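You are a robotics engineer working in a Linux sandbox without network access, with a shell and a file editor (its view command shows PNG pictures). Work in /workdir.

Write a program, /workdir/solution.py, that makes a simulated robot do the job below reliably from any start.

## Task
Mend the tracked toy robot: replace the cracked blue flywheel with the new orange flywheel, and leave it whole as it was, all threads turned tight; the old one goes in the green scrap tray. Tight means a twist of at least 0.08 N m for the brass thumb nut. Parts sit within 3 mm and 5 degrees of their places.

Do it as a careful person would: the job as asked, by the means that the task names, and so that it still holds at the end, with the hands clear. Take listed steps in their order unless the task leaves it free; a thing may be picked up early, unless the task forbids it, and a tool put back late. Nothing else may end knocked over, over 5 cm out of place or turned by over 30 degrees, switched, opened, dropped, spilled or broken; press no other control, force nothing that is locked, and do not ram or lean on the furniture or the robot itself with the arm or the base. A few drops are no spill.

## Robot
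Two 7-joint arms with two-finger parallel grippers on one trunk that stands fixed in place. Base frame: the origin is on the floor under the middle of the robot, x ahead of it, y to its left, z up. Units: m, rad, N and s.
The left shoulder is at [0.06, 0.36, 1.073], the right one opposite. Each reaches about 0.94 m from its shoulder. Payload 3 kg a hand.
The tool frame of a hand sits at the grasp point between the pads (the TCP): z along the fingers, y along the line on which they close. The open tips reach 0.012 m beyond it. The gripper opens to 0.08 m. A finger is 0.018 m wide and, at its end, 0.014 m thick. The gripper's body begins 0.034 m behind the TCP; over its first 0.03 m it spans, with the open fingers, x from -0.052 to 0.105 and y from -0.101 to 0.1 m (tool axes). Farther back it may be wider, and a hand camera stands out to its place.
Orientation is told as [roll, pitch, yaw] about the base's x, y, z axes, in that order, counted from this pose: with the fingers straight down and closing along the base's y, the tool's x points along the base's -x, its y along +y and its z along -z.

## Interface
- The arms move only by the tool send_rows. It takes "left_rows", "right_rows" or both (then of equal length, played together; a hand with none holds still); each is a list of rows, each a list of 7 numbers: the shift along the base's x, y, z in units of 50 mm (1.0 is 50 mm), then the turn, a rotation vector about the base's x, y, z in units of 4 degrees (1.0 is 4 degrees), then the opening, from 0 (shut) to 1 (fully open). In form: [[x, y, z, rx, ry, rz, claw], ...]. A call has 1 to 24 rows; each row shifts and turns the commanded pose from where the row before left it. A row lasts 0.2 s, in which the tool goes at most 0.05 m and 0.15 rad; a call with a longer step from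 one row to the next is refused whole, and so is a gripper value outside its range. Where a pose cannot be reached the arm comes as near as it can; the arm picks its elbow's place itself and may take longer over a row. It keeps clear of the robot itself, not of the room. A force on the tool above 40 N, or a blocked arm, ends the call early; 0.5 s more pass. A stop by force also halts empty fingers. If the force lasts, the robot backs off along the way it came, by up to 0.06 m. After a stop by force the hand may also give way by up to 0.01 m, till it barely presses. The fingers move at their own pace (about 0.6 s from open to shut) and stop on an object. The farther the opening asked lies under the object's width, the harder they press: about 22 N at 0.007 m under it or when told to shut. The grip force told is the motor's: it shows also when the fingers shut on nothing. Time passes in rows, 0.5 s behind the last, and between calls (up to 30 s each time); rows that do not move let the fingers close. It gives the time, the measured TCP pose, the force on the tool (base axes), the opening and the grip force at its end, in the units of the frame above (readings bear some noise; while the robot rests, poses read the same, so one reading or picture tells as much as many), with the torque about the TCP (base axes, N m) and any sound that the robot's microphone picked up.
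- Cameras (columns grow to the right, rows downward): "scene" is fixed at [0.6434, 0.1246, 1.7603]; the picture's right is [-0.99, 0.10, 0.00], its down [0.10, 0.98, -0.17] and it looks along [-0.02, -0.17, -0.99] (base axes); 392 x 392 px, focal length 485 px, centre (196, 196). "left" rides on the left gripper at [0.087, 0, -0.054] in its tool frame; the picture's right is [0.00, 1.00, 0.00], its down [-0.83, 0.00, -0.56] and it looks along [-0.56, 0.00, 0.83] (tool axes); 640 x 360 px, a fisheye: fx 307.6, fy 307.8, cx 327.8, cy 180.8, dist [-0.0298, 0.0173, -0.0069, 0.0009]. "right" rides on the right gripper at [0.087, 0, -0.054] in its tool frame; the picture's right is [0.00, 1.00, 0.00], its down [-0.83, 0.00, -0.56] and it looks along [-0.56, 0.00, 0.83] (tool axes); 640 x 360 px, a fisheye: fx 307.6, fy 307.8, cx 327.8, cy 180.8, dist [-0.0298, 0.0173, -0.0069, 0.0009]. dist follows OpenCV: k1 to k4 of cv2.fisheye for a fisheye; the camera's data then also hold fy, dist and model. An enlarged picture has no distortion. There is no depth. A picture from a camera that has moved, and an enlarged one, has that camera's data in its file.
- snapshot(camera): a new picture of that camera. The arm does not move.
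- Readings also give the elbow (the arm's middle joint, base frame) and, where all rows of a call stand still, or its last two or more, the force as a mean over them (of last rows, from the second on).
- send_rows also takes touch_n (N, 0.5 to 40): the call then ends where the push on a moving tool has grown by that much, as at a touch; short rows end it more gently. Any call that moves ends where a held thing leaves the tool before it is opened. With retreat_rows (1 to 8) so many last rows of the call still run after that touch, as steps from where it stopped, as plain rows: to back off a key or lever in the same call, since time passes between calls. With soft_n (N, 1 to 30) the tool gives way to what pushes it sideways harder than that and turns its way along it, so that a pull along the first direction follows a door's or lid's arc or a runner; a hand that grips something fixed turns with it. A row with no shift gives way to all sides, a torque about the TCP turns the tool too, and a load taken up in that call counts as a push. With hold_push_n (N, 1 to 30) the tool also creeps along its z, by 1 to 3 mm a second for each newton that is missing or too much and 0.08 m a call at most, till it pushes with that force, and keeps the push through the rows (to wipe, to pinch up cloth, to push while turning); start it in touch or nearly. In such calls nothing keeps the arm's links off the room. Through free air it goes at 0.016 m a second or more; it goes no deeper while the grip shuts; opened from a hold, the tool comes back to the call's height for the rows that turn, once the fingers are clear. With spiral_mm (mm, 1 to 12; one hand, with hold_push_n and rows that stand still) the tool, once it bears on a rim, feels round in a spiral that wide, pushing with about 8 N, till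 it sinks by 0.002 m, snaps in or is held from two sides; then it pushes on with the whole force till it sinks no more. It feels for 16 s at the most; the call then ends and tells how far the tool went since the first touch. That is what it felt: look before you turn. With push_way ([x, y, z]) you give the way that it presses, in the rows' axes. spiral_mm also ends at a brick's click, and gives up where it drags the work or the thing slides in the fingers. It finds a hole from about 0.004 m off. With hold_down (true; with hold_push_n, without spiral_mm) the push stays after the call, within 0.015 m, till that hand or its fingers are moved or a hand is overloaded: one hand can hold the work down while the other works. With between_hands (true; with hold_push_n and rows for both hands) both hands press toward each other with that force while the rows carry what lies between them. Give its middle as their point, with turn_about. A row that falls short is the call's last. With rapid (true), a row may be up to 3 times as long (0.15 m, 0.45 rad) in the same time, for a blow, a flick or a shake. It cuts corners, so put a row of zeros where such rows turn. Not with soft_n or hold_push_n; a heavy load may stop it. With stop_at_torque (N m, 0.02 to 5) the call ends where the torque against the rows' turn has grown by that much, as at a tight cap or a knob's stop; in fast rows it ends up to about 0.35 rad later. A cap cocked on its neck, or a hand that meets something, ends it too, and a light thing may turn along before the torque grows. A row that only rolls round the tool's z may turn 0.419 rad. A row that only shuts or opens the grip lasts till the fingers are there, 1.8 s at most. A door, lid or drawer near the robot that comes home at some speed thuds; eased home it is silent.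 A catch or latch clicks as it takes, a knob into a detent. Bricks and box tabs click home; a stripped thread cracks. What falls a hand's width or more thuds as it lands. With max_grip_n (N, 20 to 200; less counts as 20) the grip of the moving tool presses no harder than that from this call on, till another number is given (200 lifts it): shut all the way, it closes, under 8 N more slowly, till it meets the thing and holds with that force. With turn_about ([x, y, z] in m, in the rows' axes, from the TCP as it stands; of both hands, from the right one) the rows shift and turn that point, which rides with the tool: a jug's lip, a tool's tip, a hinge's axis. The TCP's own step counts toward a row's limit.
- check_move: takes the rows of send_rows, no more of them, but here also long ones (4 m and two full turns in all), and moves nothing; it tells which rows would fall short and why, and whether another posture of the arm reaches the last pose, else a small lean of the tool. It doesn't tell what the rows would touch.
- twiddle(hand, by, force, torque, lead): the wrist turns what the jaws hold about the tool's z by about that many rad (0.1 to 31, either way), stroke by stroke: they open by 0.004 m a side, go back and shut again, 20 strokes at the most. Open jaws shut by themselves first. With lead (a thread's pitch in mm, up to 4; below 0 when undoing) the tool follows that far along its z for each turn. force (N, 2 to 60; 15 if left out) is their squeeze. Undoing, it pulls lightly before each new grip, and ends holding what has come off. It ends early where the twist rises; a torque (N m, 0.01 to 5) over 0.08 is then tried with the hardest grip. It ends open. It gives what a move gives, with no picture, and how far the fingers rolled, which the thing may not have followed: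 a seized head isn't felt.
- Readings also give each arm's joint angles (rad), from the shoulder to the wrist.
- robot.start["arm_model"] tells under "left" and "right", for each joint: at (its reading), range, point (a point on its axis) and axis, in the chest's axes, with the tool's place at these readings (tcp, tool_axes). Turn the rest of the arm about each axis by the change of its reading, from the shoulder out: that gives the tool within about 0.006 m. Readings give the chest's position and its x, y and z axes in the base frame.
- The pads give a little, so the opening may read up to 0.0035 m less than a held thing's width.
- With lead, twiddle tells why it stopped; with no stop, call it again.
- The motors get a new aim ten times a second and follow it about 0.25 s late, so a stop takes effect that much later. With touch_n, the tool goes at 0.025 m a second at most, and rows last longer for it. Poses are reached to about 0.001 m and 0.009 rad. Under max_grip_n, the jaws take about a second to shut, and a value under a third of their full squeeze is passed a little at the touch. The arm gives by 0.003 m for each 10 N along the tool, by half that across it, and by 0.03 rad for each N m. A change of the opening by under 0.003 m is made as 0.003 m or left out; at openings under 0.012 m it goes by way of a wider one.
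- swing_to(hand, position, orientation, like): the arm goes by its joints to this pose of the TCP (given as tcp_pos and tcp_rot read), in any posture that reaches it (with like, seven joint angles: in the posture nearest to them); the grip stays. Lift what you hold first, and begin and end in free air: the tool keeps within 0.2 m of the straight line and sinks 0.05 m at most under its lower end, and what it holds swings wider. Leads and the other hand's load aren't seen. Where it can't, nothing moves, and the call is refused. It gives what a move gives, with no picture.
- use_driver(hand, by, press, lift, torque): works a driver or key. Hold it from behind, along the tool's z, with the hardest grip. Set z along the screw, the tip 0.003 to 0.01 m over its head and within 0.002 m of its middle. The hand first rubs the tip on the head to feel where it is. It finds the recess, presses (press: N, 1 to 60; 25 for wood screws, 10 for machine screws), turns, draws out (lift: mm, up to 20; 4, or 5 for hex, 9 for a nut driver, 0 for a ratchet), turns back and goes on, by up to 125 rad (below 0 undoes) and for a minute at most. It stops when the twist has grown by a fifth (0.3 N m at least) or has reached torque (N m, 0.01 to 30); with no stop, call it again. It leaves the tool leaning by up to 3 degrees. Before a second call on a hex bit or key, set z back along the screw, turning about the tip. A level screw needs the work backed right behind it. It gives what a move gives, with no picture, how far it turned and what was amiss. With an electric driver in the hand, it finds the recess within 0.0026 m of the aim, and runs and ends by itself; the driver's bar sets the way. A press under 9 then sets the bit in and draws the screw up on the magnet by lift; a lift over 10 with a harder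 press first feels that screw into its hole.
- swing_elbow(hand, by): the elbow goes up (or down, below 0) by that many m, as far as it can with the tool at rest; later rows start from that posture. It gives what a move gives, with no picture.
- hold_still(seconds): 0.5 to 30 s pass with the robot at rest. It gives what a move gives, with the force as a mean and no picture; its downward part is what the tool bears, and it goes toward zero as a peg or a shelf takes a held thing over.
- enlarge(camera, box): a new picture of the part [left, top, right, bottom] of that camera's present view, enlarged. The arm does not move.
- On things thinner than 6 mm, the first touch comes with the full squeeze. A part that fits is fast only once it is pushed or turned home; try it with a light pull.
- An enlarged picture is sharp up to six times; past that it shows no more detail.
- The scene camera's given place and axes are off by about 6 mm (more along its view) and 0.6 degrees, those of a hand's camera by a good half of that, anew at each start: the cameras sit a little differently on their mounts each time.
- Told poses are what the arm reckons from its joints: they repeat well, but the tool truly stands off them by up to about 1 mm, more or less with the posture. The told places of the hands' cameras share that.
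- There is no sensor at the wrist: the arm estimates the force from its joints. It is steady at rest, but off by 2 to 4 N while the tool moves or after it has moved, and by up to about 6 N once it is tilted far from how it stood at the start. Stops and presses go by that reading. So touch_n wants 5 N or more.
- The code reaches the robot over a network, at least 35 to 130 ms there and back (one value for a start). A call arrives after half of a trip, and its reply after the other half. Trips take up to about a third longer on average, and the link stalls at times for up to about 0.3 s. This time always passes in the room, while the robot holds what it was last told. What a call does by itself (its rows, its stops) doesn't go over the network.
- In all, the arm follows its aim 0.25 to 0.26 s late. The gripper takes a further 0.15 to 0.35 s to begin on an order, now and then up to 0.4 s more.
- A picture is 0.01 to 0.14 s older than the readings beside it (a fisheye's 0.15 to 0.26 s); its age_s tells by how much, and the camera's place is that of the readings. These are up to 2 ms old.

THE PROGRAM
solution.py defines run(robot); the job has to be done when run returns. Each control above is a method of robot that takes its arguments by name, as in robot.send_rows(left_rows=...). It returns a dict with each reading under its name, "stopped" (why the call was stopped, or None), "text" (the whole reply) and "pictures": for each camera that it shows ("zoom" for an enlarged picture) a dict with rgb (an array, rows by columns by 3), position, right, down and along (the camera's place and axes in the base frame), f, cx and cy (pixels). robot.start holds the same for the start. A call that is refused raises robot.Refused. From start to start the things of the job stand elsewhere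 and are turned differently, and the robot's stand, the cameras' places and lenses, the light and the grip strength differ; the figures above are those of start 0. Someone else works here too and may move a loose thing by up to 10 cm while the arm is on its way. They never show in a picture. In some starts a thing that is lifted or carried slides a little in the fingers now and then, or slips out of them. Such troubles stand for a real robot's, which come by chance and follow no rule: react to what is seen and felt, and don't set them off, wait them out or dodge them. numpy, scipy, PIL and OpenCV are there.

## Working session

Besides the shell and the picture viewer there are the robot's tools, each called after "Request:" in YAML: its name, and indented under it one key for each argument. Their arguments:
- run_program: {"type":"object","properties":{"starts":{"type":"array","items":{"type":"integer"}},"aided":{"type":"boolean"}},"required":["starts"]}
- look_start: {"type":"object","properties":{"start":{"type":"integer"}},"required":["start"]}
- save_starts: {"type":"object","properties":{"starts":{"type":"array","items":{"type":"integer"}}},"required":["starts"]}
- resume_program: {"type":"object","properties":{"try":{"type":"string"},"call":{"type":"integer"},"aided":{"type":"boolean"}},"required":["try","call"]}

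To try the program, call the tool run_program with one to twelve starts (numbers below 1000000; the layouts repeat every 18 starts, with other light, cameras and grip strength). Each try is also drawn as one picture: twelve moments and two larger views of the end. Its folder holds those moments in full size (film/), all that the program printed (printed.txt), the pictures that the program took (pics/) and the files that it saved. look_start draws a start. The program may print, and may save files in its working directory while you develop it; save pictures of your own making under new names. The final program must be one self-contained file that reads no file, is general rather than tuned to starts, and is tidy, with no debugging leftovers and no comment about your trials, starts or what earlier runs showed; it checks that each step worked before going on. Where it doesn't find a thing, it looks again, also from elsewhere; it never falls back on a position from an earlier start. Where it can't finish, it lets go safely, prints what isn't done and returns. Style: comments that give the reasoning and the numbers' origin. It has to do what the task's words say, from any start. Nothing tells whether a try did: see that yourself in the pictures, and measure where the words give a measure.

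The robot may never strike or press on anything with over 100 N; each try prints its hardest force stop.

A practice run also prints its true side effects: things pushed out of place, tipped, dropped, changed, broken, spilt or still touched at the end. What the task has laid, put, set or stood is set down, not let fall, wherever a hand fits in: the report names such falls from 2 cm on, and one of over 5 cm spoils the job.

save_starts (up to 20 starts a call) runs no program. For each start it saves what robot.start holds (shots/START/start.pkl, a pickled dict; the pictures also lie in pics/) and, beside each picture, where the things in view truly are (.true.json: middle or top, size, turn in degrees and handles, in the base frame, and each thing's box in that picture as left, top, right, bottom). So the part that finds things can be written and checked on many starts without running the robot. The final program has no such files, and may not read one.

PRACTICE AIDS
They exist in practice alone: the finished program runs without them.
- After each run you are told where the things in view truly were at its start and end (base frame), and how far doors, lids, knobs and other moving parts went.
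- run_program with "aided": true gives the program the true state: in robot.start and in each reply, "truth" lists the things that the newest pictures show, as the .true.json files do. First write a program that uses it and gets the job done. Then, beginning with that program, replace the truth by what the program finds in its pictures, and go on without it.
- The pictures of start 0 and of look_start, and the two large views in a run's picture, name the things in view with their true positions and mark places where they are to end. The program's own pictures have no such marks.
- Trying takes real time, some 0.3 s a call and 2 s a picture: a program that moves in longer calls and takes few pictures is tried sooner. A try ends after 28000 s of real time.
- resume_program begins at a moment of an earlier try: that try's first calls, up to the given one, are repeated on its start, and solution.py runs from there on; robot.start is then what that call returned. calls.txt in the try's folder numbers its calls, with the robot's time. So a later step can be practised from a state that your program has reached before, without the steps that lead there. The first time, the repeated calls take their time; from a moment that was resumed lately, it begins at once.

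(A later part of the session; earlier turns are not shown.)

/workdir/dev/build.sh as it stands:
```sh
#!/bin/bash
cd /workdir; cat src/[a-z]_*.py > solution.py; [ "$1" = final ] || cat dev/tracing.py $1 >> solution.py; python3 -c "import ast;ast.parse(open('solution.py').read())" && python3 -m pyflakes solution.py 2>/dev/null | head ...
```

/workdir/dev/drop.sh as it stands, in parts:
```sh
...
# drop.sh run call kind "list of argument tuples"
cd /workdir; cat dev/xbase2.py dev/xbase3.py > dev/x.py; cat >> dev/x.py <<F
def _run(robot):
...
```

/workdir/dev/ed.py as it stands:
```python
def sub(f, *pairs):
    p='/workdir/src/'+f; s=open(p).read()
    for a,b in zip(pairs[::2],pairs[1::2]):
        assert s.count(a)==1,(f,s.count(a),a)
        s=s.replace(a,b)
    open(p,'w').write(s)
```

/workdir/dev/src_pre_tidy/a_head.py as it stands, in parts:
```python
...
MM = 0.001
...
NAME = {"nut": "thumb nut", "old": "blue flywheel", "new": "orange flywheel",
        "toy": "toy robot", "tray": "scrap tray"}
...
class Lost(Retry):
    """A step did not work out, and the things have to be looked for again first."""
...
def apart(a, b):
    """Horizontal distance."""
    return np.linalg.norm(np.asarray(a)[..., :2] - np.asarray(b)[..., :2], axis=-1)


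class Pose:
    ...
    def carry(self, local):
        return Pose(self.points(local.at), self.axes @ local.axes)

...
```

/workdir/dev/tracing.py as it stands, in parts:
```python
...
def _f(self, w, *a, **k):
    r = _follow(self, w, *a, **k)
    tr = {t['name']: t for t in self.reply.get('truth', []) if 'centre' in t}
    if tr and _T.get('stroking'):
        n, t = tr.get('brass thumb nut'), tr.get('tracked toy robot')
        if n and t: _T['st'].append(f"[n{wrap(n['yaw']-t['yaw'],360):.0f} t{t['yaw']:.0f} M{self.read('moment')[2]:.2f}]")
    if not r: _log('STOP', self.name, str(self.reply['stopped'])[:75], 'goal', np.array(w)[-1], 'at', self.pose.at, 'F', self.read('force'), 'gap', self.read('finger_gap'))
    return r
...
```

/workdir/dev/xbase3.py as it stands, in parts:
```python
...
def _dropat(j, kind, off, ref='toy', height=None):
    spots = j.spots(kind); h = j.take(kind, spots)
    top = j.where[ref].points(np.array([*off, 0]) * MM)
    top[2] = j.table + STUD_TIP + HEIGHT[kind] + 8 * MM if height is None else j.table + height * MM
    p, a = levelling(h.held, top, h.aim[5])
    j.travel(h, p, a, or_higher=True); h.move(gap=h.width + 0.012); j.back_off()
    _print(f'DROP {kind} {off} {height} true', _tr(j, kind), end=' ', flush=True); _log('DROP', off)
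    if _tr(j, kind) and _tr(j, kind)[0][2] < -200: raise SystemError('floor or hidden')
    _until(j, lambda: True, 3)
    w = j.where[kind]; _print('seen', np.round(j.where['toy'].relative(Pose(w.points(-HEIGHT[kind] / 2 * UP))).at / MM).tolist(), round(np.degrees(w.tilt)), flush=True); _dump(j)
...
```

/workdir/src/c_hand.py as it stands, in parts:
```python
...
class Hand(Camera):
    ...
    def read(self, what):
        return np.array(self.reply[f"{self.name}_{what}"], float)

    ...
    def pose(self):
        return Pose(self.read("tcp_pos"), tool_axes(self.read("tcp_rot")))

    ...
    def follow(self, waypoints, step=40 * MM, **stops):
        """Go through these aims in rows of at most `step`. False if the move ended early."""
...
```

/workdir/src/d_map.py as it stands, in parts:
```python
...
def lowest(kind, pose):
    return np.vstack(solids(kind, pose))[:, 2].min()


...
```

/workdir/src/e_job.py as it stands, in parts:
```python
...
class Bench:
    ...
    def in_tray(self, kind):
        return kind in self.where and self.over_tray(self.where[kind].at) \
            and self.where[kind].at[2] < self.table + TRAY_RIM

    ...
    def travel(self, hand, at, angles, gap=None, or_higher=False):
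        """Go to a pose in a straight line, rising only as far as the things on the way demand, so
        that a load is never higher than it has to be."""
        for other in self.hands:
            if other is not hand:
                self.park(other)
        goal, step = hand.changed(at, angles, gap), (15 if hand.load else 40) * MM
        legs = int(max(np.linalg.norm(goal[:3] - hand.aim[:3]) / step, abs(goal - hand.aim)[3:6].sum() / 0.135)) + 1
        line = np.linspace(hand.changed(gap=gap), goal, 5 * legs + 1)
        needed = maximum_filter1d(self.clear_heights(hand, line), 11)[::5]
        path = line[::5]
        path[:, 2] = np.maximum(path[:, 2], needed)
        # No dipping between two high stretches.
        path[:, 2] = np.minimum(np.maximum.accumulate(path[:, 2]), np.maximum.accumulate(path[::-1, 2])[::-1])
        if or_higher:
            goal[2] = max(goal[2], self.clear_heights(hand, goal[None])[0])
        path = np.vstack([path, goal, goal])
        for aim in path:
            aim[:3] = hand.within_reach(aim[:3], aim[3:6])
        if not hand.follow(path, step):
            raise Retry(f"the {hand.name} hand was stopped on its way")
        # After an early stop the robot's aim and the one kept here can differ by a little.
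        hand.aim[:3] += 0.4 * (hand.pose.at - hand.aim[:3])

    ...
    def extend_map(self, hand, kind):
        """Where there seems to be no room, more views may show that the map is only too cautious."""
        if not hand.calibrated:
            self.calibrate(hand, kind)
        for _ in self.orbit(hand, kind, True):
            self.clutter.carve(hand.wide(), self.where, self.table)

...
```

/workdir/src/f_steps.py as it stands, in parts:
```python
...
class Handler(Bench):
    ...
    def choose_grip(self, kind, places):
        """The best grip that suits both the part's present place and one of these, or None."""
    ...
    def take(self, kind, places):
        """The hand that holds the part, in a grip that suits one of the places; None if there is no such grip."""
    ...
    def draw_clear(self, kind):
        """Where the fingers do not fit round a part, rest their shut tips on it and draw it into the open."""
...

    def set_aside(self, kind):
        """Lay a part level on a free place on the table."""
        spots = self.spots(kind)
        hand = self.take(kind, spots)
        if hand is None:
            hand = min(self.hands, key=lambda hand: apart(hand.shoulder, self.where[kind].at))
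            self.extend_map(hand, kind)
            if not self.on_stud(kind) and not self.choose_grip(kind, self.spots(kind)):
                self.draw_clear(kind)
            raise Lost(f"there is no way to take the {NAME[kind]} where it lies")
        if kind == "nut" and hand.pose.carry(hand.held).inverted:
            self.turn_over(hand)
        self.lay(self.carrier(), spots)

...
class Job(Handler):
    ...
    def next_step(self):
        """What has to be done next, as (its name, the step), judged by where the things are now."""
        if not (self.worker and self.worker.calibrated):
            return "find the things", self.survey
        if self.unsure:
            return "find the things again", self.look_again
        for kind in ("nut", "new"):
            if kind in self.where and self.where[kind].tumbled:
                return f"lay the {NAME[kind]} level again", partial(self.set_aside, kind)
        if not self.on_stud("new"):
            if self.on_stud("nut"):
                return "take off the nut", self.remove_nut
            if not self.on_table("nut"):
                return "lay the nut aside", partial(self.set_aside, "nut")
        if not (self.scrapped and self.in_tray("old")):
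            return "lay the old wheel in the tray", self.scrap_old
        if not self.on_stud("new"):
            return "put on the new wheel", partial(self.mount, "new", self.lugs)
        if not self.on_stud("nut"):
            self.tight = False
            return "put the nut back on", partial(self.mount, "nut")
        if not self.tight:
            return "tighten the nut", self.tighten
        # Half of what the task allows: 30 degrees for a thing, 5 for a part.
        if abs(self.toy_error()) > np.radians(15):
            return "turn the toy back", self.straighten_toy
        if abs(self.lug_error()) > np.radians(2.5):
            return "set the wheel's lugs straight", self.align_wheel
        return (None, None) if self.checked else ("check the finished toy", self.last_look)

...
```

```bash
cd /workdir; python3 - <<'E'
exec(open('dev/ed.py').read())
import re
for f in ('src/e_job.py','dev/xbase3.py'):
    s=open(f).read().replace('or_higher','viewpoint'); open(f,'w').write(s)
sub('e_job.py','''        that a load is never higher than it has to be."""
''','''        that a load is never higher than it has to be. A mere viewpoint need not be met exactly."""
''','''        if not hand.follow(path, step):
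''','''        if not hand.follow(path, step) and (hand.reply["stopped"] or not viewpoint):
''')
s=open('src/f_steps.py').read()
a=s.index('    def set_aside('); b=s.index('        if kind == "nut" and hand.pose.carry(hand.held).inverted')
s=s[:a]+'''    def make_room(self, kind):
        """There is no grip for the part. If more views do not show one, change how the things lie."""
        self.extend_map(min(self.hands, key=lambda hand: apart(hand.shoulder, self.where[kind].at)), kind)
        if self.choose_grip(kind, self.spots(kind)):
            return
        if self.in_tray(kind):
            if kind != "old" and self.in_tray("old"):
                self.set_aside("old")
        elif lowest(kind, self.where[kind]) < self.table + 3 * MM:      # anything loose under it would slide along
            self.draw_clear(kind)

    def set_aside(self, kind):
        """Lay a part level on a free place on the table."""
        spots = self.spots(kind)
        hand = self.take(kind, spots)
        if hand is None:
            self.make_room(kind)
            raise Lost(f"there was no way to take the {NAME[kind]} where it lay")
'''+s[b:]
open('src/f_steps.py','w').write(s)
sub('f_steps.py','''            if kind in self.where and self.where[kind].tumbled:
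                return f"lay the {NAME[kind]} level again", partial(self.set_aside, kind)
''','''            if kind in self.where and (self.where[kind].tumbled or self.in_tray(kind)):
                return f"lay the {NAME[kind]} ready again", partial(self.set_aside, kind)
''')
s=open('dev/tracing.py').read().replace("str(self.reply['stopped'])[:75]","str(self.reply['stopped'] or 'SHORT ' + self.reply['text'][:400].replace(chr(10), ' '))[:75 if self.reply['stopped'] else 400]"); open('dev/tracing.py','w').write(s)
E
dev/drop.sh 043_start184 165 nut "[((12,33),'tray',45),((2,2),'toy',103),((0,14),),((-40,8),),((45,5),),((0,36),'toy',60),((-7,3),'toy',103)]"
```

```text
2084 solution.py
```

Request:
resume_program:
  try: "043_start184"
  call: 165
  aided: true

```text
start 184: the program ran to its end; ended at 516 s after 130 calls; force stops 0; side effects: none; picture: runs/057_start184/film.png
truly, at the start (base frame, m): tracked toy robot middle [0.717, 0.019, 0.833], turned -132.0 degrees; orange flywheel middle [0.799, 0.185, 0.805], turned -160.0 degrees; brass thumb nut middle [0.72, 0.022, 0.863], turned -132.0 degrees; cracked blue flywheel middle [0.72, 0.022, 0.851], turned -132.0 degrees; green scrap tray top [0.74, -0.13, 0.804], turned -87.0 degrees; green scrap tray middle [0.74, -0.13, 0.813], turned -87.0 degrees
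truly, at the end (base frame, m): tracked toy robot middle [0.718, 0.017, 0.833], turned -118.0 degrees; orange flywheel middle [0.72, 0.021, 0.851], turned -121.0 degrees; brass thumb nut middle [0.766, -0.055, 0.807], turned -177.0 degrees; cracked blue flywheel middle [0.74, -0.13, 0.809], turned -118.0 degrees; green scrap tray top [0.74, -0.131, 0.804], turned -87.0 degrees; green scrap tray middle [0.74, -0.131, 0.813], turned -87.0 degrees; red score dial middle [0.953, -0.077, 0.817], turned to 0.0 degrees (shut 0.0, open 200.0); trophy cup middle [0.935, 0.05, 0.853], turned -100.0 degrees; blue score dial middle [0.953, -0.169, 0.817], turned to 0.0 degrees (shut 0.0, open 200.0); index card middle [1.1, -0.12, 0.8], turned -87.0 degrees
truly, parts that move: red score dial turns from 0 (shut) to 200 (open) degrees: 0 at the start, 0 to 0 on the way, 0 at the end; blue score dial turns from 0 (shut) to 200 (open) degrees: 0 at the start, 0 to 0 on the way, 0 at the end
   ok ([-111.0, -65.0, -59.0], 0)
The thumb nut has slipped out of the fingers.
DROP nut (12, 33) 45 true ([115.0, 73.0, -45.0], 180) seen [119.0, 73.0, -56.0] 180
   ok ([-69.0, -78.0, -59.0], 0)
The thumb nut has slipped out of the fingers.
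DROP nut (2, 2) 103 true [] seen [57.0, 77.0, -59.0] 178
   - there was no way to take the thumb nut where it lay.
   - the right hand was stopped on its way.
   - the right hand was stopped on its way.
   - the right hand was stopped on its way.
   - the right hand was stopped on its way.
   - the right hand was stopped on its way.
   - the right hand was stopped on its way.
   FAILED ([45.0, 76.0, -59.0], 180)
```

```bash
cd /workdir; ls; ls dev src; cat dev/tr.sh; cat dev/build.sh; dev/tr.sh 057_start184 500 | grep -n -E "STOP|SHORT|stopped" | head -40
```

```text
dev
pics
runs
shots
solution.py
src
start0
dev:
aided.py
build.sh
col.pkl
col.py
data.py
drop.sh
e1.py
e2.py
e3.py
e4.py
e5.py
e6.py
ed.py
ev.py
firm.sh
fixes.pkl
hand_shape.png
ld.py
lib0.py
lib1.py
lug.py
m1.py
m2.py
m3.py
m4.py
m5.py
m6.py
m7.py
m8.py
mc.py
mont.py
o.png
off.py
reach.py
resume.sh
scenes0.png
scenes1.png
solution_043.py
src_036
src_pre_tidy
t.png
t1.py
t10.py
t2.png
t2.py
t20.py
t21.py
t22.py
t23.py
t24.py
t25.py
t26.py
t27.py
t28.py
t29.py
t3.py
t4.py
t5.py
t6.py
t7.py
t8.py
t8.sh
t9.py
tile.py
tr.sh
tracing.py
tset.py
vis.py
x.py
xbase.py
xbase2.py
xbase3.py

src:
a_head.py
b_vision.py
c_hand.py
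d_map.py
e_job.py
f_steps.py
#!/bin/bash
grep -v "find \|fit_flat\|^ *[0-9.]* *->\|camera\|           fit\| wheel <\|stroke\|FIRM\|choose_place\|back_off\|find_all\|release" /workdir/runs/$1/trace.txt | sed -E 's/\[(Place\([^)]*\) ?)+\]//g' | cut -c1-${2:-190}
#!/bin/bash
cd /workdir; cat src/[a-z]_*.py > solution.py; [ "$1" = final ] || cat dev/tracing.py $1 >> solution.py; python3 -c "import ast;ast.parse(open('solution.py').read())" && python3 -m pyflakes solution.py 2>/dev/null | head; wc -l solution.py
32: 383.3     STOP right stopped in row 9 (right hand): the force on the tool changed by as much as  goal [ 0.6848  0.1204  0.8093  0.0022  0.005  -0.4363  0.    ] at [0.6851 0.1196 0.8171] F [ 1.1 -1.3  0.8] gap 0.0227
60: 462.9     STOP right stopped in row 15 (right hand): the force on the tool changed by as much as goal [ 0.7596 -0.0577  0.8198  0.     -0.      1.7453  0.    ] at [ 0.7601 -0.0566  0.8265] F [2.  0.  1.4] gap 0.0
67: 481.1       STOP right SHORT time_s: 481.1 left_tcp_pos: [0.3999, 0.4189, 1.1029] left_tcp_rot: [-0.003, 0.005, -0.007] left_force: [0.8, 0.6, 0.4] left_moment: [0.02, 0.13, 0.0] left_finger_gap: 0.0317 left_grasp_force: 0.1 left_joint angles: [0.326, -0.731, -0.428, 2.595, -0.291, 1.25, 0.089] left_elbow: [-0.0759, 0.4419, 1.358] right_tcp_pos: [0.7555, -0.0655, 0.8774] right_tcp_rot: [0.002, 0.0, -3.121] right_force:  goal [ 0.7664 -0.0546  0.8772  0.      0.      3.2581  0.08  ] at [ 0.7555 
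72: 485.5       STOP right SHORT time_s: 485.5 left_tcp_pos: [0.3997, 0.4191, 1.1029] left_tcp_rot: [-0.003, 0.005, -0.007] left_force: [0.7, 0.5, 0.3] left_moment: [0.06, 0.04, 0.01] left_finger_gap: 0.0317 left_grasp_force: 0.0 left_joint angles: [0.326, -0.733, -0.428, 2.595, -0.291, 1.251, 0.089] left_elbow: [-0.0759, 0.4419, 1.358] right_tcp_pos: [0.7566, -0.067, 0.8775] right_tcp_rot: [0.005, -0.007, 3.126] right_forc goal [ 0.7658 -0.0563  0.8609  0.     -0.25    1.5764  0.038 ] at [ 0.7566 
73: 485.5 PRINT    - the right hand was stopped on its way.
77: 488.4       STOP right SHORT time_s: 488.4 left_tcp_pos: [0.3998, 0.4191, 1.1028] left_tcp_rot: [-0.003, 0.005, -0.007] left_force: [0.8, 0.5, 0.5] left_moment: [0.11, 0.13, 0.01] left_finger_gap: 0.0317 left_grasp_force: 0.0 left_joint angles: [0.326, -0.733, -0.428, 2.595, -0.291, 1.25, 0.089] left_elbow: [-0.0759, 0.4419, 1.358] right_tcp_pos: [0.7573, -0.0682, 0.9064] right_tcp_rot: [0.002, 0.0, 3.126] right_force:  goal [ 0.7658 -0.0558  0.8772  0.      0.      3.2569  0.08  ] at [ 0.7573 
82: 492.1       STOP right SHORT time_s: 492.1 left_tcp_pos: [0.3998, 0.4191, 1.1028] left_tcp_rot: [-0.003, 0.005, -0.007] left_force: [0.8, 0.5, 0.6] left_moment: [0.1, 0.13, 0.01] left_finger_gap: 0.0317 left_grasp_force: 0.2 left_joint angles: [0.326, -0.733, -0.428, 2.595, -0.291, 1.25, 0.089] left_elbow: [-0.0759, 0.4419, 1.358] right_tcp_pos: [0.7579, -0.0694, 0.9048] right_tcp_rot: [-0.005, -0.005, 3.098] right_forc goal [ 0.7659 -0.0561  0.8609  0.     -0.25    1.5779  0.038 ] at [ 0.7579 
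83: 492.1 PRINT    - the right hand was stopped on its way.
84: 493.2   STOP right SHORT time_s: 493.2 left_tcp_pos: [0.3998, 0.4191, 1.1028] left_tcp_rot: [-0.003, 0.005, -0.007] left_force: [0.8, 0.7, 0.5] left_moment: [0.1, 0.12, 0.01] left_finger_gap: 0.0317 left_grasp_force: 0.0 left_joint angles: [0.326, -0.731, -0.428, 2.595, -0.291, 1.25, 0.089] left_elbow: [-0.0759, 0.4419, 1.358] right_tcp_pos: [0.7577, -0.0706, 0.9228] right_tcp_rot: [-0.005, -0.005, 3.1] right_force: goal [ 0.7579 -0.0694  0.9498 -0.005  -0.005   3.098   0.038 ] at [ 0.7577 -0.0
88: 495.0       STOP right SHORT time_s: 495.0 left_tcp_pos: [0.3998, 0.4191, 1.1028] left_tcp_rot: [-0.003, 0.005, -0.007] left_force: [0.7, 0.6, 0.4] left_moment: [0.08, 0.11, -0.04] left_finger_gap: 0.0317 left_grasp_force: 0.1 left_joint angles: [0.326, -0.733, -0.428, 2.595, -0.291, 1.25, 0.089] left_elbow: [-0.0759, 0.4419, 1.358] right_tcp_pos: [0.7584, -0.0707, 0.9195] right_tcp_rot: [-0.005, -0.005, 3.1] right_forc goal [ 0.766  -0.0555  0.8772  0.      0.      3.2571  0.08  ] at [ 0.7584 
93: 498.7       STOP right SHORT time_s: 498.7 left_tcp_pos: [0.3997, 0.419, 1.1029] left_tcp_rot: [-0.003, 0.005, -0.007] left_force: [0.6, 0.7, 0.6] left_moment: [0.07, 0.08, 0.01] left_finger_gap: 0.0317 left_grasp_force: 0.0 left_joint angles: [0.326, -0.733, -0.428, 2.595, -0.291, 1.25, 0.089] left_elbow: [-0.0759, 0.4419, 1.358] right_tcp_pos: [0.7591, -0.071, 0.9182] right_tcp_rot: [-0.002, -0.012, 3.077] right_force goal [ 0.766  -0.0564  0.8609  0.     -0.25    1.5777  0.038 ] at [ 0.7591 
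94: 498.7 PRINT    - the right hand was stopped on its way.
98: 500.6       STOP right SHORT time_s: 500.6 left_tcp_pos: [0.3998, 0.4191, 1.1028] left_tcp_rot: [-0.003, 0.005, -0.007] left_force: [0.5, 0.7, 0.5] left_moment: [0.03, 0.03, 0.05] left_finger_gap: 0.0317 left_grasp_force: 0.1 left_joint angles: [0.326, -0.733, -0.428, 2.595, -0.291, 1.25, 0.089] left_elbow: [-0.0759, 0.4419, 1.358] right_tcp_pos: [0.7589, -0.0714, 0.9143] right_tcp_rot: [-0.005, -0.004, 3.086] right_for goal [ 0.7661 -0.0559  0.8772  0.      0.      3.2567  0.08  ] at [ 0.7589 
103: 504.2       STOP right SHORT time_s: 504.2 left_tcp_pos: [0.3998, 0.4192, 1.1028] left_tcp_rot: [-0.003, 0.005, -0.007] left_force: [0.5, 0.9, 0.5] left_moment: [0.0, -0.05, 0.02] left_finger_gap: 0.0317 left_grasp_force: 0.0 left_joint angles: [0.326, -0.733, -0.426, 2.595, -0.291, 1.25, 0.089] left_elbow: [-0.0759, 0.4419, 1.358] right_tcp_pos: [0.7595, -0.0719, 0.9132] right_tcp_rot: [0.0, -0.012, 3.06] right_force:  goal [ 0.766  -0.056   0.8609  0.     -0.25    1.5771  0.038 ] at [ 0.7595 
104: 504.2 PRINT    - the right hand was stopped on its way.
108: 505.8       STOP right SHORT time_s: 505.8 left_tcp_pos: [0.3998, 0.419, 1.1028] left_tcp_rot: [-0.003, 0.005, -0.007] left_force: [0.5, 0.8, 0.6] left_moment: [0.11, -0.08, 0.1] left_finger_gap: 0.0317 left_grasp_force: 0.1 left_joint angles: [0.326, -0.733, -0.428, 2.595, -0.291, 1.25, 0.089] left_elbow: [-0.0759, 0.4419, 1.358] right_tcp_pos: [0.7593, -0.072, 0.9099] right_tcp_rot: [-0.005, -0.004, 3.067] right_force goal [ 0.7661 -0.0554  0.8772  0.      0.      3.2572  0.08  ] at [ 0.7593 
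113: 509.4       STOP right SHORT time_s: 509.4 left_tcp_pos: [0.3998, 0.4191, 1.1028] left_tcp_rot: [-0.003, 0.005, -0.007] left_force: [0.6, 0.9, 0.6] left_moment: [0.14, -0.03, 0.1] left_finger_gap: 0.0317 left_grasp_force: 0.1 left_joint angles: [0.326, -0.733, -0.426, 2.595, -0.291, 1.25, 0.089] left_elbow: [-0.0759, 0.4419, 1.358] right_tcp_pos: [0.7596, -0.072, 0.909] right_tcp_rot: [-0.007, -0.018, 3.042] right_force goal [ 0.7661 -0.0559  0.8609  0.     -0.25    1.5768  0.038 ] at [ 0.7596 
114: 509.4 PRINT    - the right hand was stopped on its way.
115: 510.4   STOP right SHORT time_s: 510.4 left_tcp_pos: [0.3998, 0.4191, 1.1028] left_tcp_rot: [-0.003, 0.005, -0.007] left_force: [0.6, 0.7, 0.7] left_moment: [0.13, -0.05, 0.07] left_finger_gap: 0.0317 left_grasp_force: 0.0 left_joint angles: [0.326, -0.731, -0.428, 2.595, -0.291, 1.25, 0.089] left_elbow: [-0.0759, 0.4419, 1.358] right_tcp_pos: [0.7596, -0.0733, 0.9255] right_tcp_rot: [-0.007, -0.016, 3.042] right_fo goal [ 0.7596 -0.072   0.954  -0.007  -0.018   3.042   0.038 ] at [ 0.7596 -0.0
119: 512.0       STOP right SHORT time_s: 512.0 left_tcp_pos: [0.3998, 0.4191, 1.1028] left_tcp_rot: [-0.003, 0.005, -0.007] left_force: [0.6, 0.7, 0.8] left_moment: [0.12, -0.04, 0.04] left_finger_gap: 0.0317 left_grasp_force: 0.0 left_joint angles: [0.325, -0.733, -0.428, 2.595, -0.291, 1.25, 0.089] left_elbow: [-0.0759, 0.4419, 1.358] right_tcp_pos: [0.7608, -0.0741, 0.9204] right_tcp_rot: [-0.012, -0.008, 3.049] right_fo goal [ 0.7661 -0.0554  0.8772  0.      0.      3.2572  0.08  ] at [ 0.7608 
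124: 516.0       STOP right SHORT time_s: 516.0 left_tcp_pos: [0.3998, 0.4192, 1.1028] left_tcp_rot: [-0.003, 0.005, -0.007] left_force: [0.4, 0.9, 0.7] left_moment: [0.11, 0.0, 0.07] left_finger_gap: 0.0317 left_grasp_force: 0.1 left_joint angles: [0.326, -0.731, -0.426, 2.595, -0.291, 1.25, 0.089] left_elbow: [-0.0759, 0.4419, 1.358] right_tcp_pos: [0.7606, -0.0737, 0.9196] right_tcp_rot: [-0.007, -0.016, 3.021] right_forc goal [ 0.7659 -0.0559  0.8609  0.     -0.25    1.5766  0.038 ] at [ 0.7606 
125: 516.0 PRINT    - the right hand was stopped on its way.
```

```bash
cd /workdir; cat src/a_head.py src/c_hand.py
```

```text
"""Mend the tracked toy robot: swap its cracked flywheel for the new one.

The thumb nut is unscrewed and set aside, the old wheel goes into the scrap tray, the new wheel
goes on the stud, and the nut is screwed back on and tightened.

Everything is located by laying an edge model of it over enlarged pictures: glare can wash the
colour out of a part, but not its outline. Every step starts from a fresh look and ends with a
check, so a part that was moved or has slipped is looked for again and the step is repeated.
"""
from collections import Counter, namedtuple
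from contextlib import suppress
from functools import lru_cache, partial
from itertools import product

import cv2
import numpy as np
from scipy.ndimage import label, maximum_filter1d
from scipy.optimize import least_squares
from scipy.spatial.transform import Rotation

MM = 0.001
TURN = 2 * np.pi
UP = np.array([0.0, 0.0, 1.0])

# Sizes of the things, measured in calibrated pictures of them. A part's frame lies in the middle
# of its top face (a wheel's x along its lugs), the toy's at the tip of its stud (x toward the
# nose), the tray's in the middle of its foot.
NAME = {"nut": "thumb nut", "old": "blue flywheel", "new": "orange flywheel",
        "toy": "toy robot", "tray": "scrap tray"}
RADIUS = {"nut": 12 * MM, "old": 24 * MM, "new": 24 * MM}
HEIGHT = {"nut": 14 * MM, "old": 10 * MM, "new": 10 * MM}
SPAN = {"nut": 12 * MM, "old": 29.5 * MM, "new": 29.5 * MM, "toy": 67 * MM, "tray": 68 * MM}
RIM = {"nut": 8.4 * MM, "old": 10 * MM, "new": 10 * MM}     # the height of what the pads can hold
STUD_TIP = 67 * MM      # above the table
TRACK_TOP = 24 * MM     # above the table
WHEEL_TOP = -11 * MM    # top of a seated wheel, from the stud's tip
NUT_TOP = 3 * MM        # top of the tight nut, from the stud's tip
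THREAD = 6 * MM         # the nut rises this far before it is free
LEAD = 1 * MM           # per turn
TRAY_FLOOR = 4 * MM
TRAY_RIM = 26 * MM


class Retry(Exception):
    """A step did not work out, but can be begun again."""


class Lost(Retry):
    """A step did not work out, and the things have to be looked for again first."""


def wrap(angle, period=TURN):
    return (angle + period / 2) % period - period / 2


def heading(angle):
    return np.stack([np.cos(angle), np.sin(angle), np.zeros_like(angle)], -1)


def rotation(vector):
    return Rotation.from_rotvec(vector).as_matrix()


def unit(vectors):
    return vectors / np.maximum(np.linalg.norm(vectors, axis=-1, keepdims=True), 1e-12)


def apart(a, b):
    """Horizontal distance."""
    return np.linalg.norm(np.asarray(a)[..., :2] - np.asarray(b)[..., :2], axis=-1)


class Pose:
    """A place and its axes (columns); `share` is how much of the model a picture bore out."""

    def __init__(self, at, axes=np.eye(3), share=0.0):
        self.at, self.axes, self.share = np.array(at, float), axes, share

    @property
    def yaw(self):
        return np.arctan2(self.axes[1, 0], self.axes[0, 0])

    @property
    def tilt(self):
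        return np.arccos(np.clip(self.axes[2, 2], -1, 1))

    @property
    def tumbled(self):
        return self.tilt > 0.15     # a level part is measured within 0.04 rad of level

    @property
    def inverted(self):
        return self.tilt > 2.4      # let go at this tilt, the nut settles on its head

    @property
    def upper_side(self):
        """The end of its axis that will point up once the part is let go."""
        return self.axes[:, 2] * (-1 if self.inverted else 1)

    def points(self, local):
        return self.at + np.asarray(local) @ self.axes.T

    def shifted(self, by):
        return Pose(self.at + by, self.axes)

    def carry(self, local):
        return Pose(self.points(local.at), self.axes @ local.axes)

    def relative(self, other):
        return Pose((other.at - self.at) @ self.axes, self.axes.T @ other.axes)


def upright(at, yaw=0.0):
    return Pose(at, rotation(yaw * UP))




# ---------------------------------------------------------------------------------------------
# Cameras and hands

FINGERS_DOWN = np.diag([-1.0, 1.0, -1.0])   # the tool's axes at zero roll, pitch and yaw
TIP = 12 * MM           # the fingertips, beyond the TCP
PAD = 9 * MM            # half a finger's width
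LEANS = (-0.4, -0.25, 0, 0.2, 0.35, 0.5, 0.65)  # pitches at which the gripper's body stays 20 mm over the table
TOUCH = 8               # N; twice the error of the force reading while the arm moves


def tool_axes(angles):
    return Rotation.from_euler("xyz", angles).as_matrix() @ FINGERS_DOWN


def box(xs, ys, zs):
    return np.array([(x, y, z) for x in xs for y in ys for z in zs], float)


def finger(side, gap):
    """Points round one finger in the tool frame: the pad, and the shank that widens toward the palm."""
    section = ((0, TIP), (7 * MM, TIP), (14 * MM, TIP), (14 * MM, -5 * MM), (0, -10 * MM), (24 * MM, -22 * MM))
    return np.array([(x, side * (gap / 2 + y), z) for x in (-PAD, 0, PAD) for y, z in section])


def underside(xs, ys, z):
    """Points under 10 mm apart on a rectangle that is given in mm."""
    return MM * box(*(np.linspace(low, high, (high - low) // 10 + 2) for low, high in (xs, ys)), [z])


# The gripper's body, measured in pictures of it: the rail that the fingers run on, the block behind
# it, the camera in front, the camera's arm, and the wrist.
PALM = np.vstack([underside((-20, 20), (-101, 101), -34), underside((-52, -28), (-18, 18), -45),
                  underside((80, 105), (-14, 14), -49), underside((28, 72), (-9, 9), -60),
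                  underside((-44, 44), (-44, 44), -90)])


class Camera:
    """Takes pictures, and keeps the correction of the place that the camera is told to have."""

    def __init__(self, robot, name):
        self.robot, self.name = robot, name
        self.first = robot.start["pictures"][name]
        self.fix = np.zeros(6)

    def told(self):
        return self.first

    def view(self, picture):
        return View(picture, self.fix)

    def shift(self, by):
        """Take the camera to stand this much (in base axes) from where it was thought to."""
        self.fix = self.fix + np.r_[View(self.told(), self.fix).axes @ by, 0, 0, 0]

    def wide(self):
        return self.view(self.robot.snapshot(camera=self.name)["pictures"][self.name])

    def close(self, point, half):
        """An enlarged picture of what lies within `half` of the point, or None if that is out of view."""
        now = View(self.told(), self.fix)
        middle = now.project(point)
        if not now.shows(middle):
            return None
        # More than a sixfold enlargement shows no more detail.
        half = np.clip(half * now.pixels_per_metre(point), now.size[0] / 12, now.size[1] / 2 - 1)
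        middle = np.clip(middle, half, now.size - half)
        corners = [int(value) for value in (*(middle - half), *(middle + half))]
        return self.view(self.robot.enlarge(camera=self.name, box=corners)["pictures"]["zoom"])


class Hand(Camera):
    """An arm with its camera. `aim` is the commanded x, y, z, roll, pitch, yaw and opening."""

    def __init__(self, robot, name):
        super().__init__(robot, name)
        self.reply = robot.start
        self.side = 1 if name == "left" else -1
        chest = Pose(robot.start["chest position"], np.array(robot.start["chest axes"]).T)
        self.shoulder = chest.points([0.06, 0.36 * self.side, 0])
        self.home = chest.points([0.40, 0.42 * self.side, 0.03])    # clear of the table and the other arm
        camera_axes = np.array([self.first["right"], self.first["down"], self.first["along"]]).T
        self.mount = self.pose.relative(Pose(self.first["position"], camera_axes))
        self.aim = np.array([*self.read("tcp_pos"), *self.read("tcp_rot"), self.read("finger_gap")])
        self.calibrated = self.parked = False
        self.load = None    # the kind of part in the fingers
        self.held = None    # its pose in the tool frame
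        self.width = None   # its width between the pads
        self.doubts = 0     # searches made since it was taken

    def read(self, what):
        return np.array(self.reply[f"{self.name}_{what}"], float)

    @property
    def pose(self):
        return Pose(self.read("tcp_pos"), tool_axes(self.read("tcp_rot")))

    def told(self):
        camera = self.pose.carry(self.mount)
        return {**self.first, "position": camera.at, **dict(zip(("right", "down", "along"), camera.axes.T))}

    def view(self, picture):
        view = super().view(picture)
        for side in (1, -1):
            view.block(self.pose.points(finger(side, self.read("finger_gap"))))
        return view

    def outline(self, gap):
        return np.vstack([finger(1, gap), finger(-1, gap), PALM])

    def yaw_range(self, point):
        """What the last joint's range leaves of the yaw, with 0.2 rad in hand at both ends."""
        bearing = np.arctan2(*(point - self.shoulder)[1::-1])
        return np.sort(bearing + self.side * np.array([-3.45, 1.75]))

    def spare_reach(self, at, axes):
        """From the arm model: the wrist lies 0.207 m behind the TCP and 0.088 m aside, toward the
        shoulder, and can be 0.719 m from the shoulder at the most."""
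        along = axes[..., 2]
        wrist = at - 0.207 * along - self.shoulder
        ahead = (wrist * along).sum(-1)
        return 0.719 - np.hypot(ahead, np.linalg.norm(wrist - ahead[..., None] * along, axis=-1) - 0.088)

    def within_reach(self, at, angles):
        """The place, drawn toward the shoulder if the arm is too short for it."""
        while self.spare_reach(at, tool_axes(angles)) < 5 * MM and apart(at, self.shoulder) > 0.3:
            at = at + 2 * MM * unit((self.shoulder - at) * [1, 1, 0])
        return at

    def follow(self, waypoints, step=40 * MM, **stops):
        """Go through these aims in rows of at most `step`. False if the move ended early."""
        aims, self.parked = [self.aim], False
        for goal in np.array(waypoints, float):
            change = goal - aims[-1]
            # A row may turn 0.15 rad, or 0.419 rad if it only rolls round the tool's z.
            only_rolls = not change[:5].any() and not goal[3:5].any()
            count = max(np.linalg.norm(change[:3]) / step, abs(change[3:6]).sum() / (0.4 if only_rolls else 0.14))
            leg = np.linspace(aims[-1], goal, max(1, int(np.ceil(count))) + 1)[1:]
            leg[:, 6] = goal[6]
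            aims += list(leg)
        for first in range(0, len(aims) - 1, 24):
            part = np.array(aims[first:first + 25])
            turns = Rotation.from_euler("xyz", part[:, 3:6])
            rows = np.hstack([np.diff(part[:, :3], axis=0) / 0.05,
                              (turns[1:] * turns[:-1].inv()).as_rotvec(degrees=True) / 4,
                              np.clip(part[1:, 6:] / 0.08, 0, 1)])
            self.reply = self.robot.send_rows(**{f"{self.name}_rows": rows.tolist()}, **stops)
            self.aim = part[-1].copy()
            if self.reply["stopped"] or np.linalg.norm(self.pose.at - self.aim[:3]) > 15 * MM:
                angles = self.read("tcp_rot")
                nearest = part[np.linalg.norm(part[:, :3] - self.pose.at, axis=1).argmin(), 5]
                angles[2] = nearest + wrap(angles[2] - nearest)
                self.aim = np.array([*self.pose.at, *angles, self.aim[6]])
                return False
        return True

    def changed(self, at=None, angles=None, gap=None):
        aim = self.aim.copy()
        for index, value in ((slice(0, 3), at), (slice(3, 6), angles), (6, gap)):
            if value is not None:
                aim[index] = value
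        return aim

    def move(self, at=None, angles=None, gap=None, **options):
        return self.follow([self.changed(at, angles, gap)], **options)

    def rise(self, by, **options):
        return self.move(self.aim[:3] + by * UP, **options)

    def settle(self, at, angles):
        """Go there and take out the error of up to 1 mm with which a pose is reached."""
        self.follow([self.changed(at, angles)] * 2, step=10 * MM)
        for _ in range(4):
            error = at - self.pose.at
            if np.linalg.norm(error[:2]) < 0.3 * MM or np.linalg.norm(error) > 5 * MM:
                break
            self.follow([self.changed(self.aim[:3] + error)] * 2)

    def hold(self, kind, held, width):
        self.load, self.held, self.width, self.doubts = kind, held, width, 0

    def grips(self, width):
        """The pads give, so the opening may read 3.5 mm under the width."""
        return -5 * MM < self.read("finger_gap") - width < 2.5 * MM


def grip_on(depth, pitch=0.0):
    """The pose, in the tool frame, of a level part whose top is `depth` above the pads' lowest corner.
    The more the hand leans, the nearer to that corner the part is taken, so that enough pad is on it."""
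    axes = tool_axes([0, pitch, 0]).T
    aside = -0.01 * pitch
    below_top = depth - (PAD - abs(aside)) * abs(np.sin(pitch))
    return Pose([aside, 0, TIP] + below_top * axes[:, 2], axes)


def levelling(held, top, yaw):
    """The hand's places and angles at which a part held like this is level, or as nearly level as
    the hand can lean, with its top at `top`."""
    x, y, z = Pose(held.at, FINGERS_DOWN @ held.axes).upper_side
    pitch = np.clip(-np.arctan2(x, z), LEANS[0] - 0.05, LEANS[-1] + 0.05)
    angles = np.stack(np.broadcast_arrays(np.arctan2(y, max(z, 0.5)), pitch, yaw), -1)
    return top - tool_axes(angles) @ held.at, angles
```

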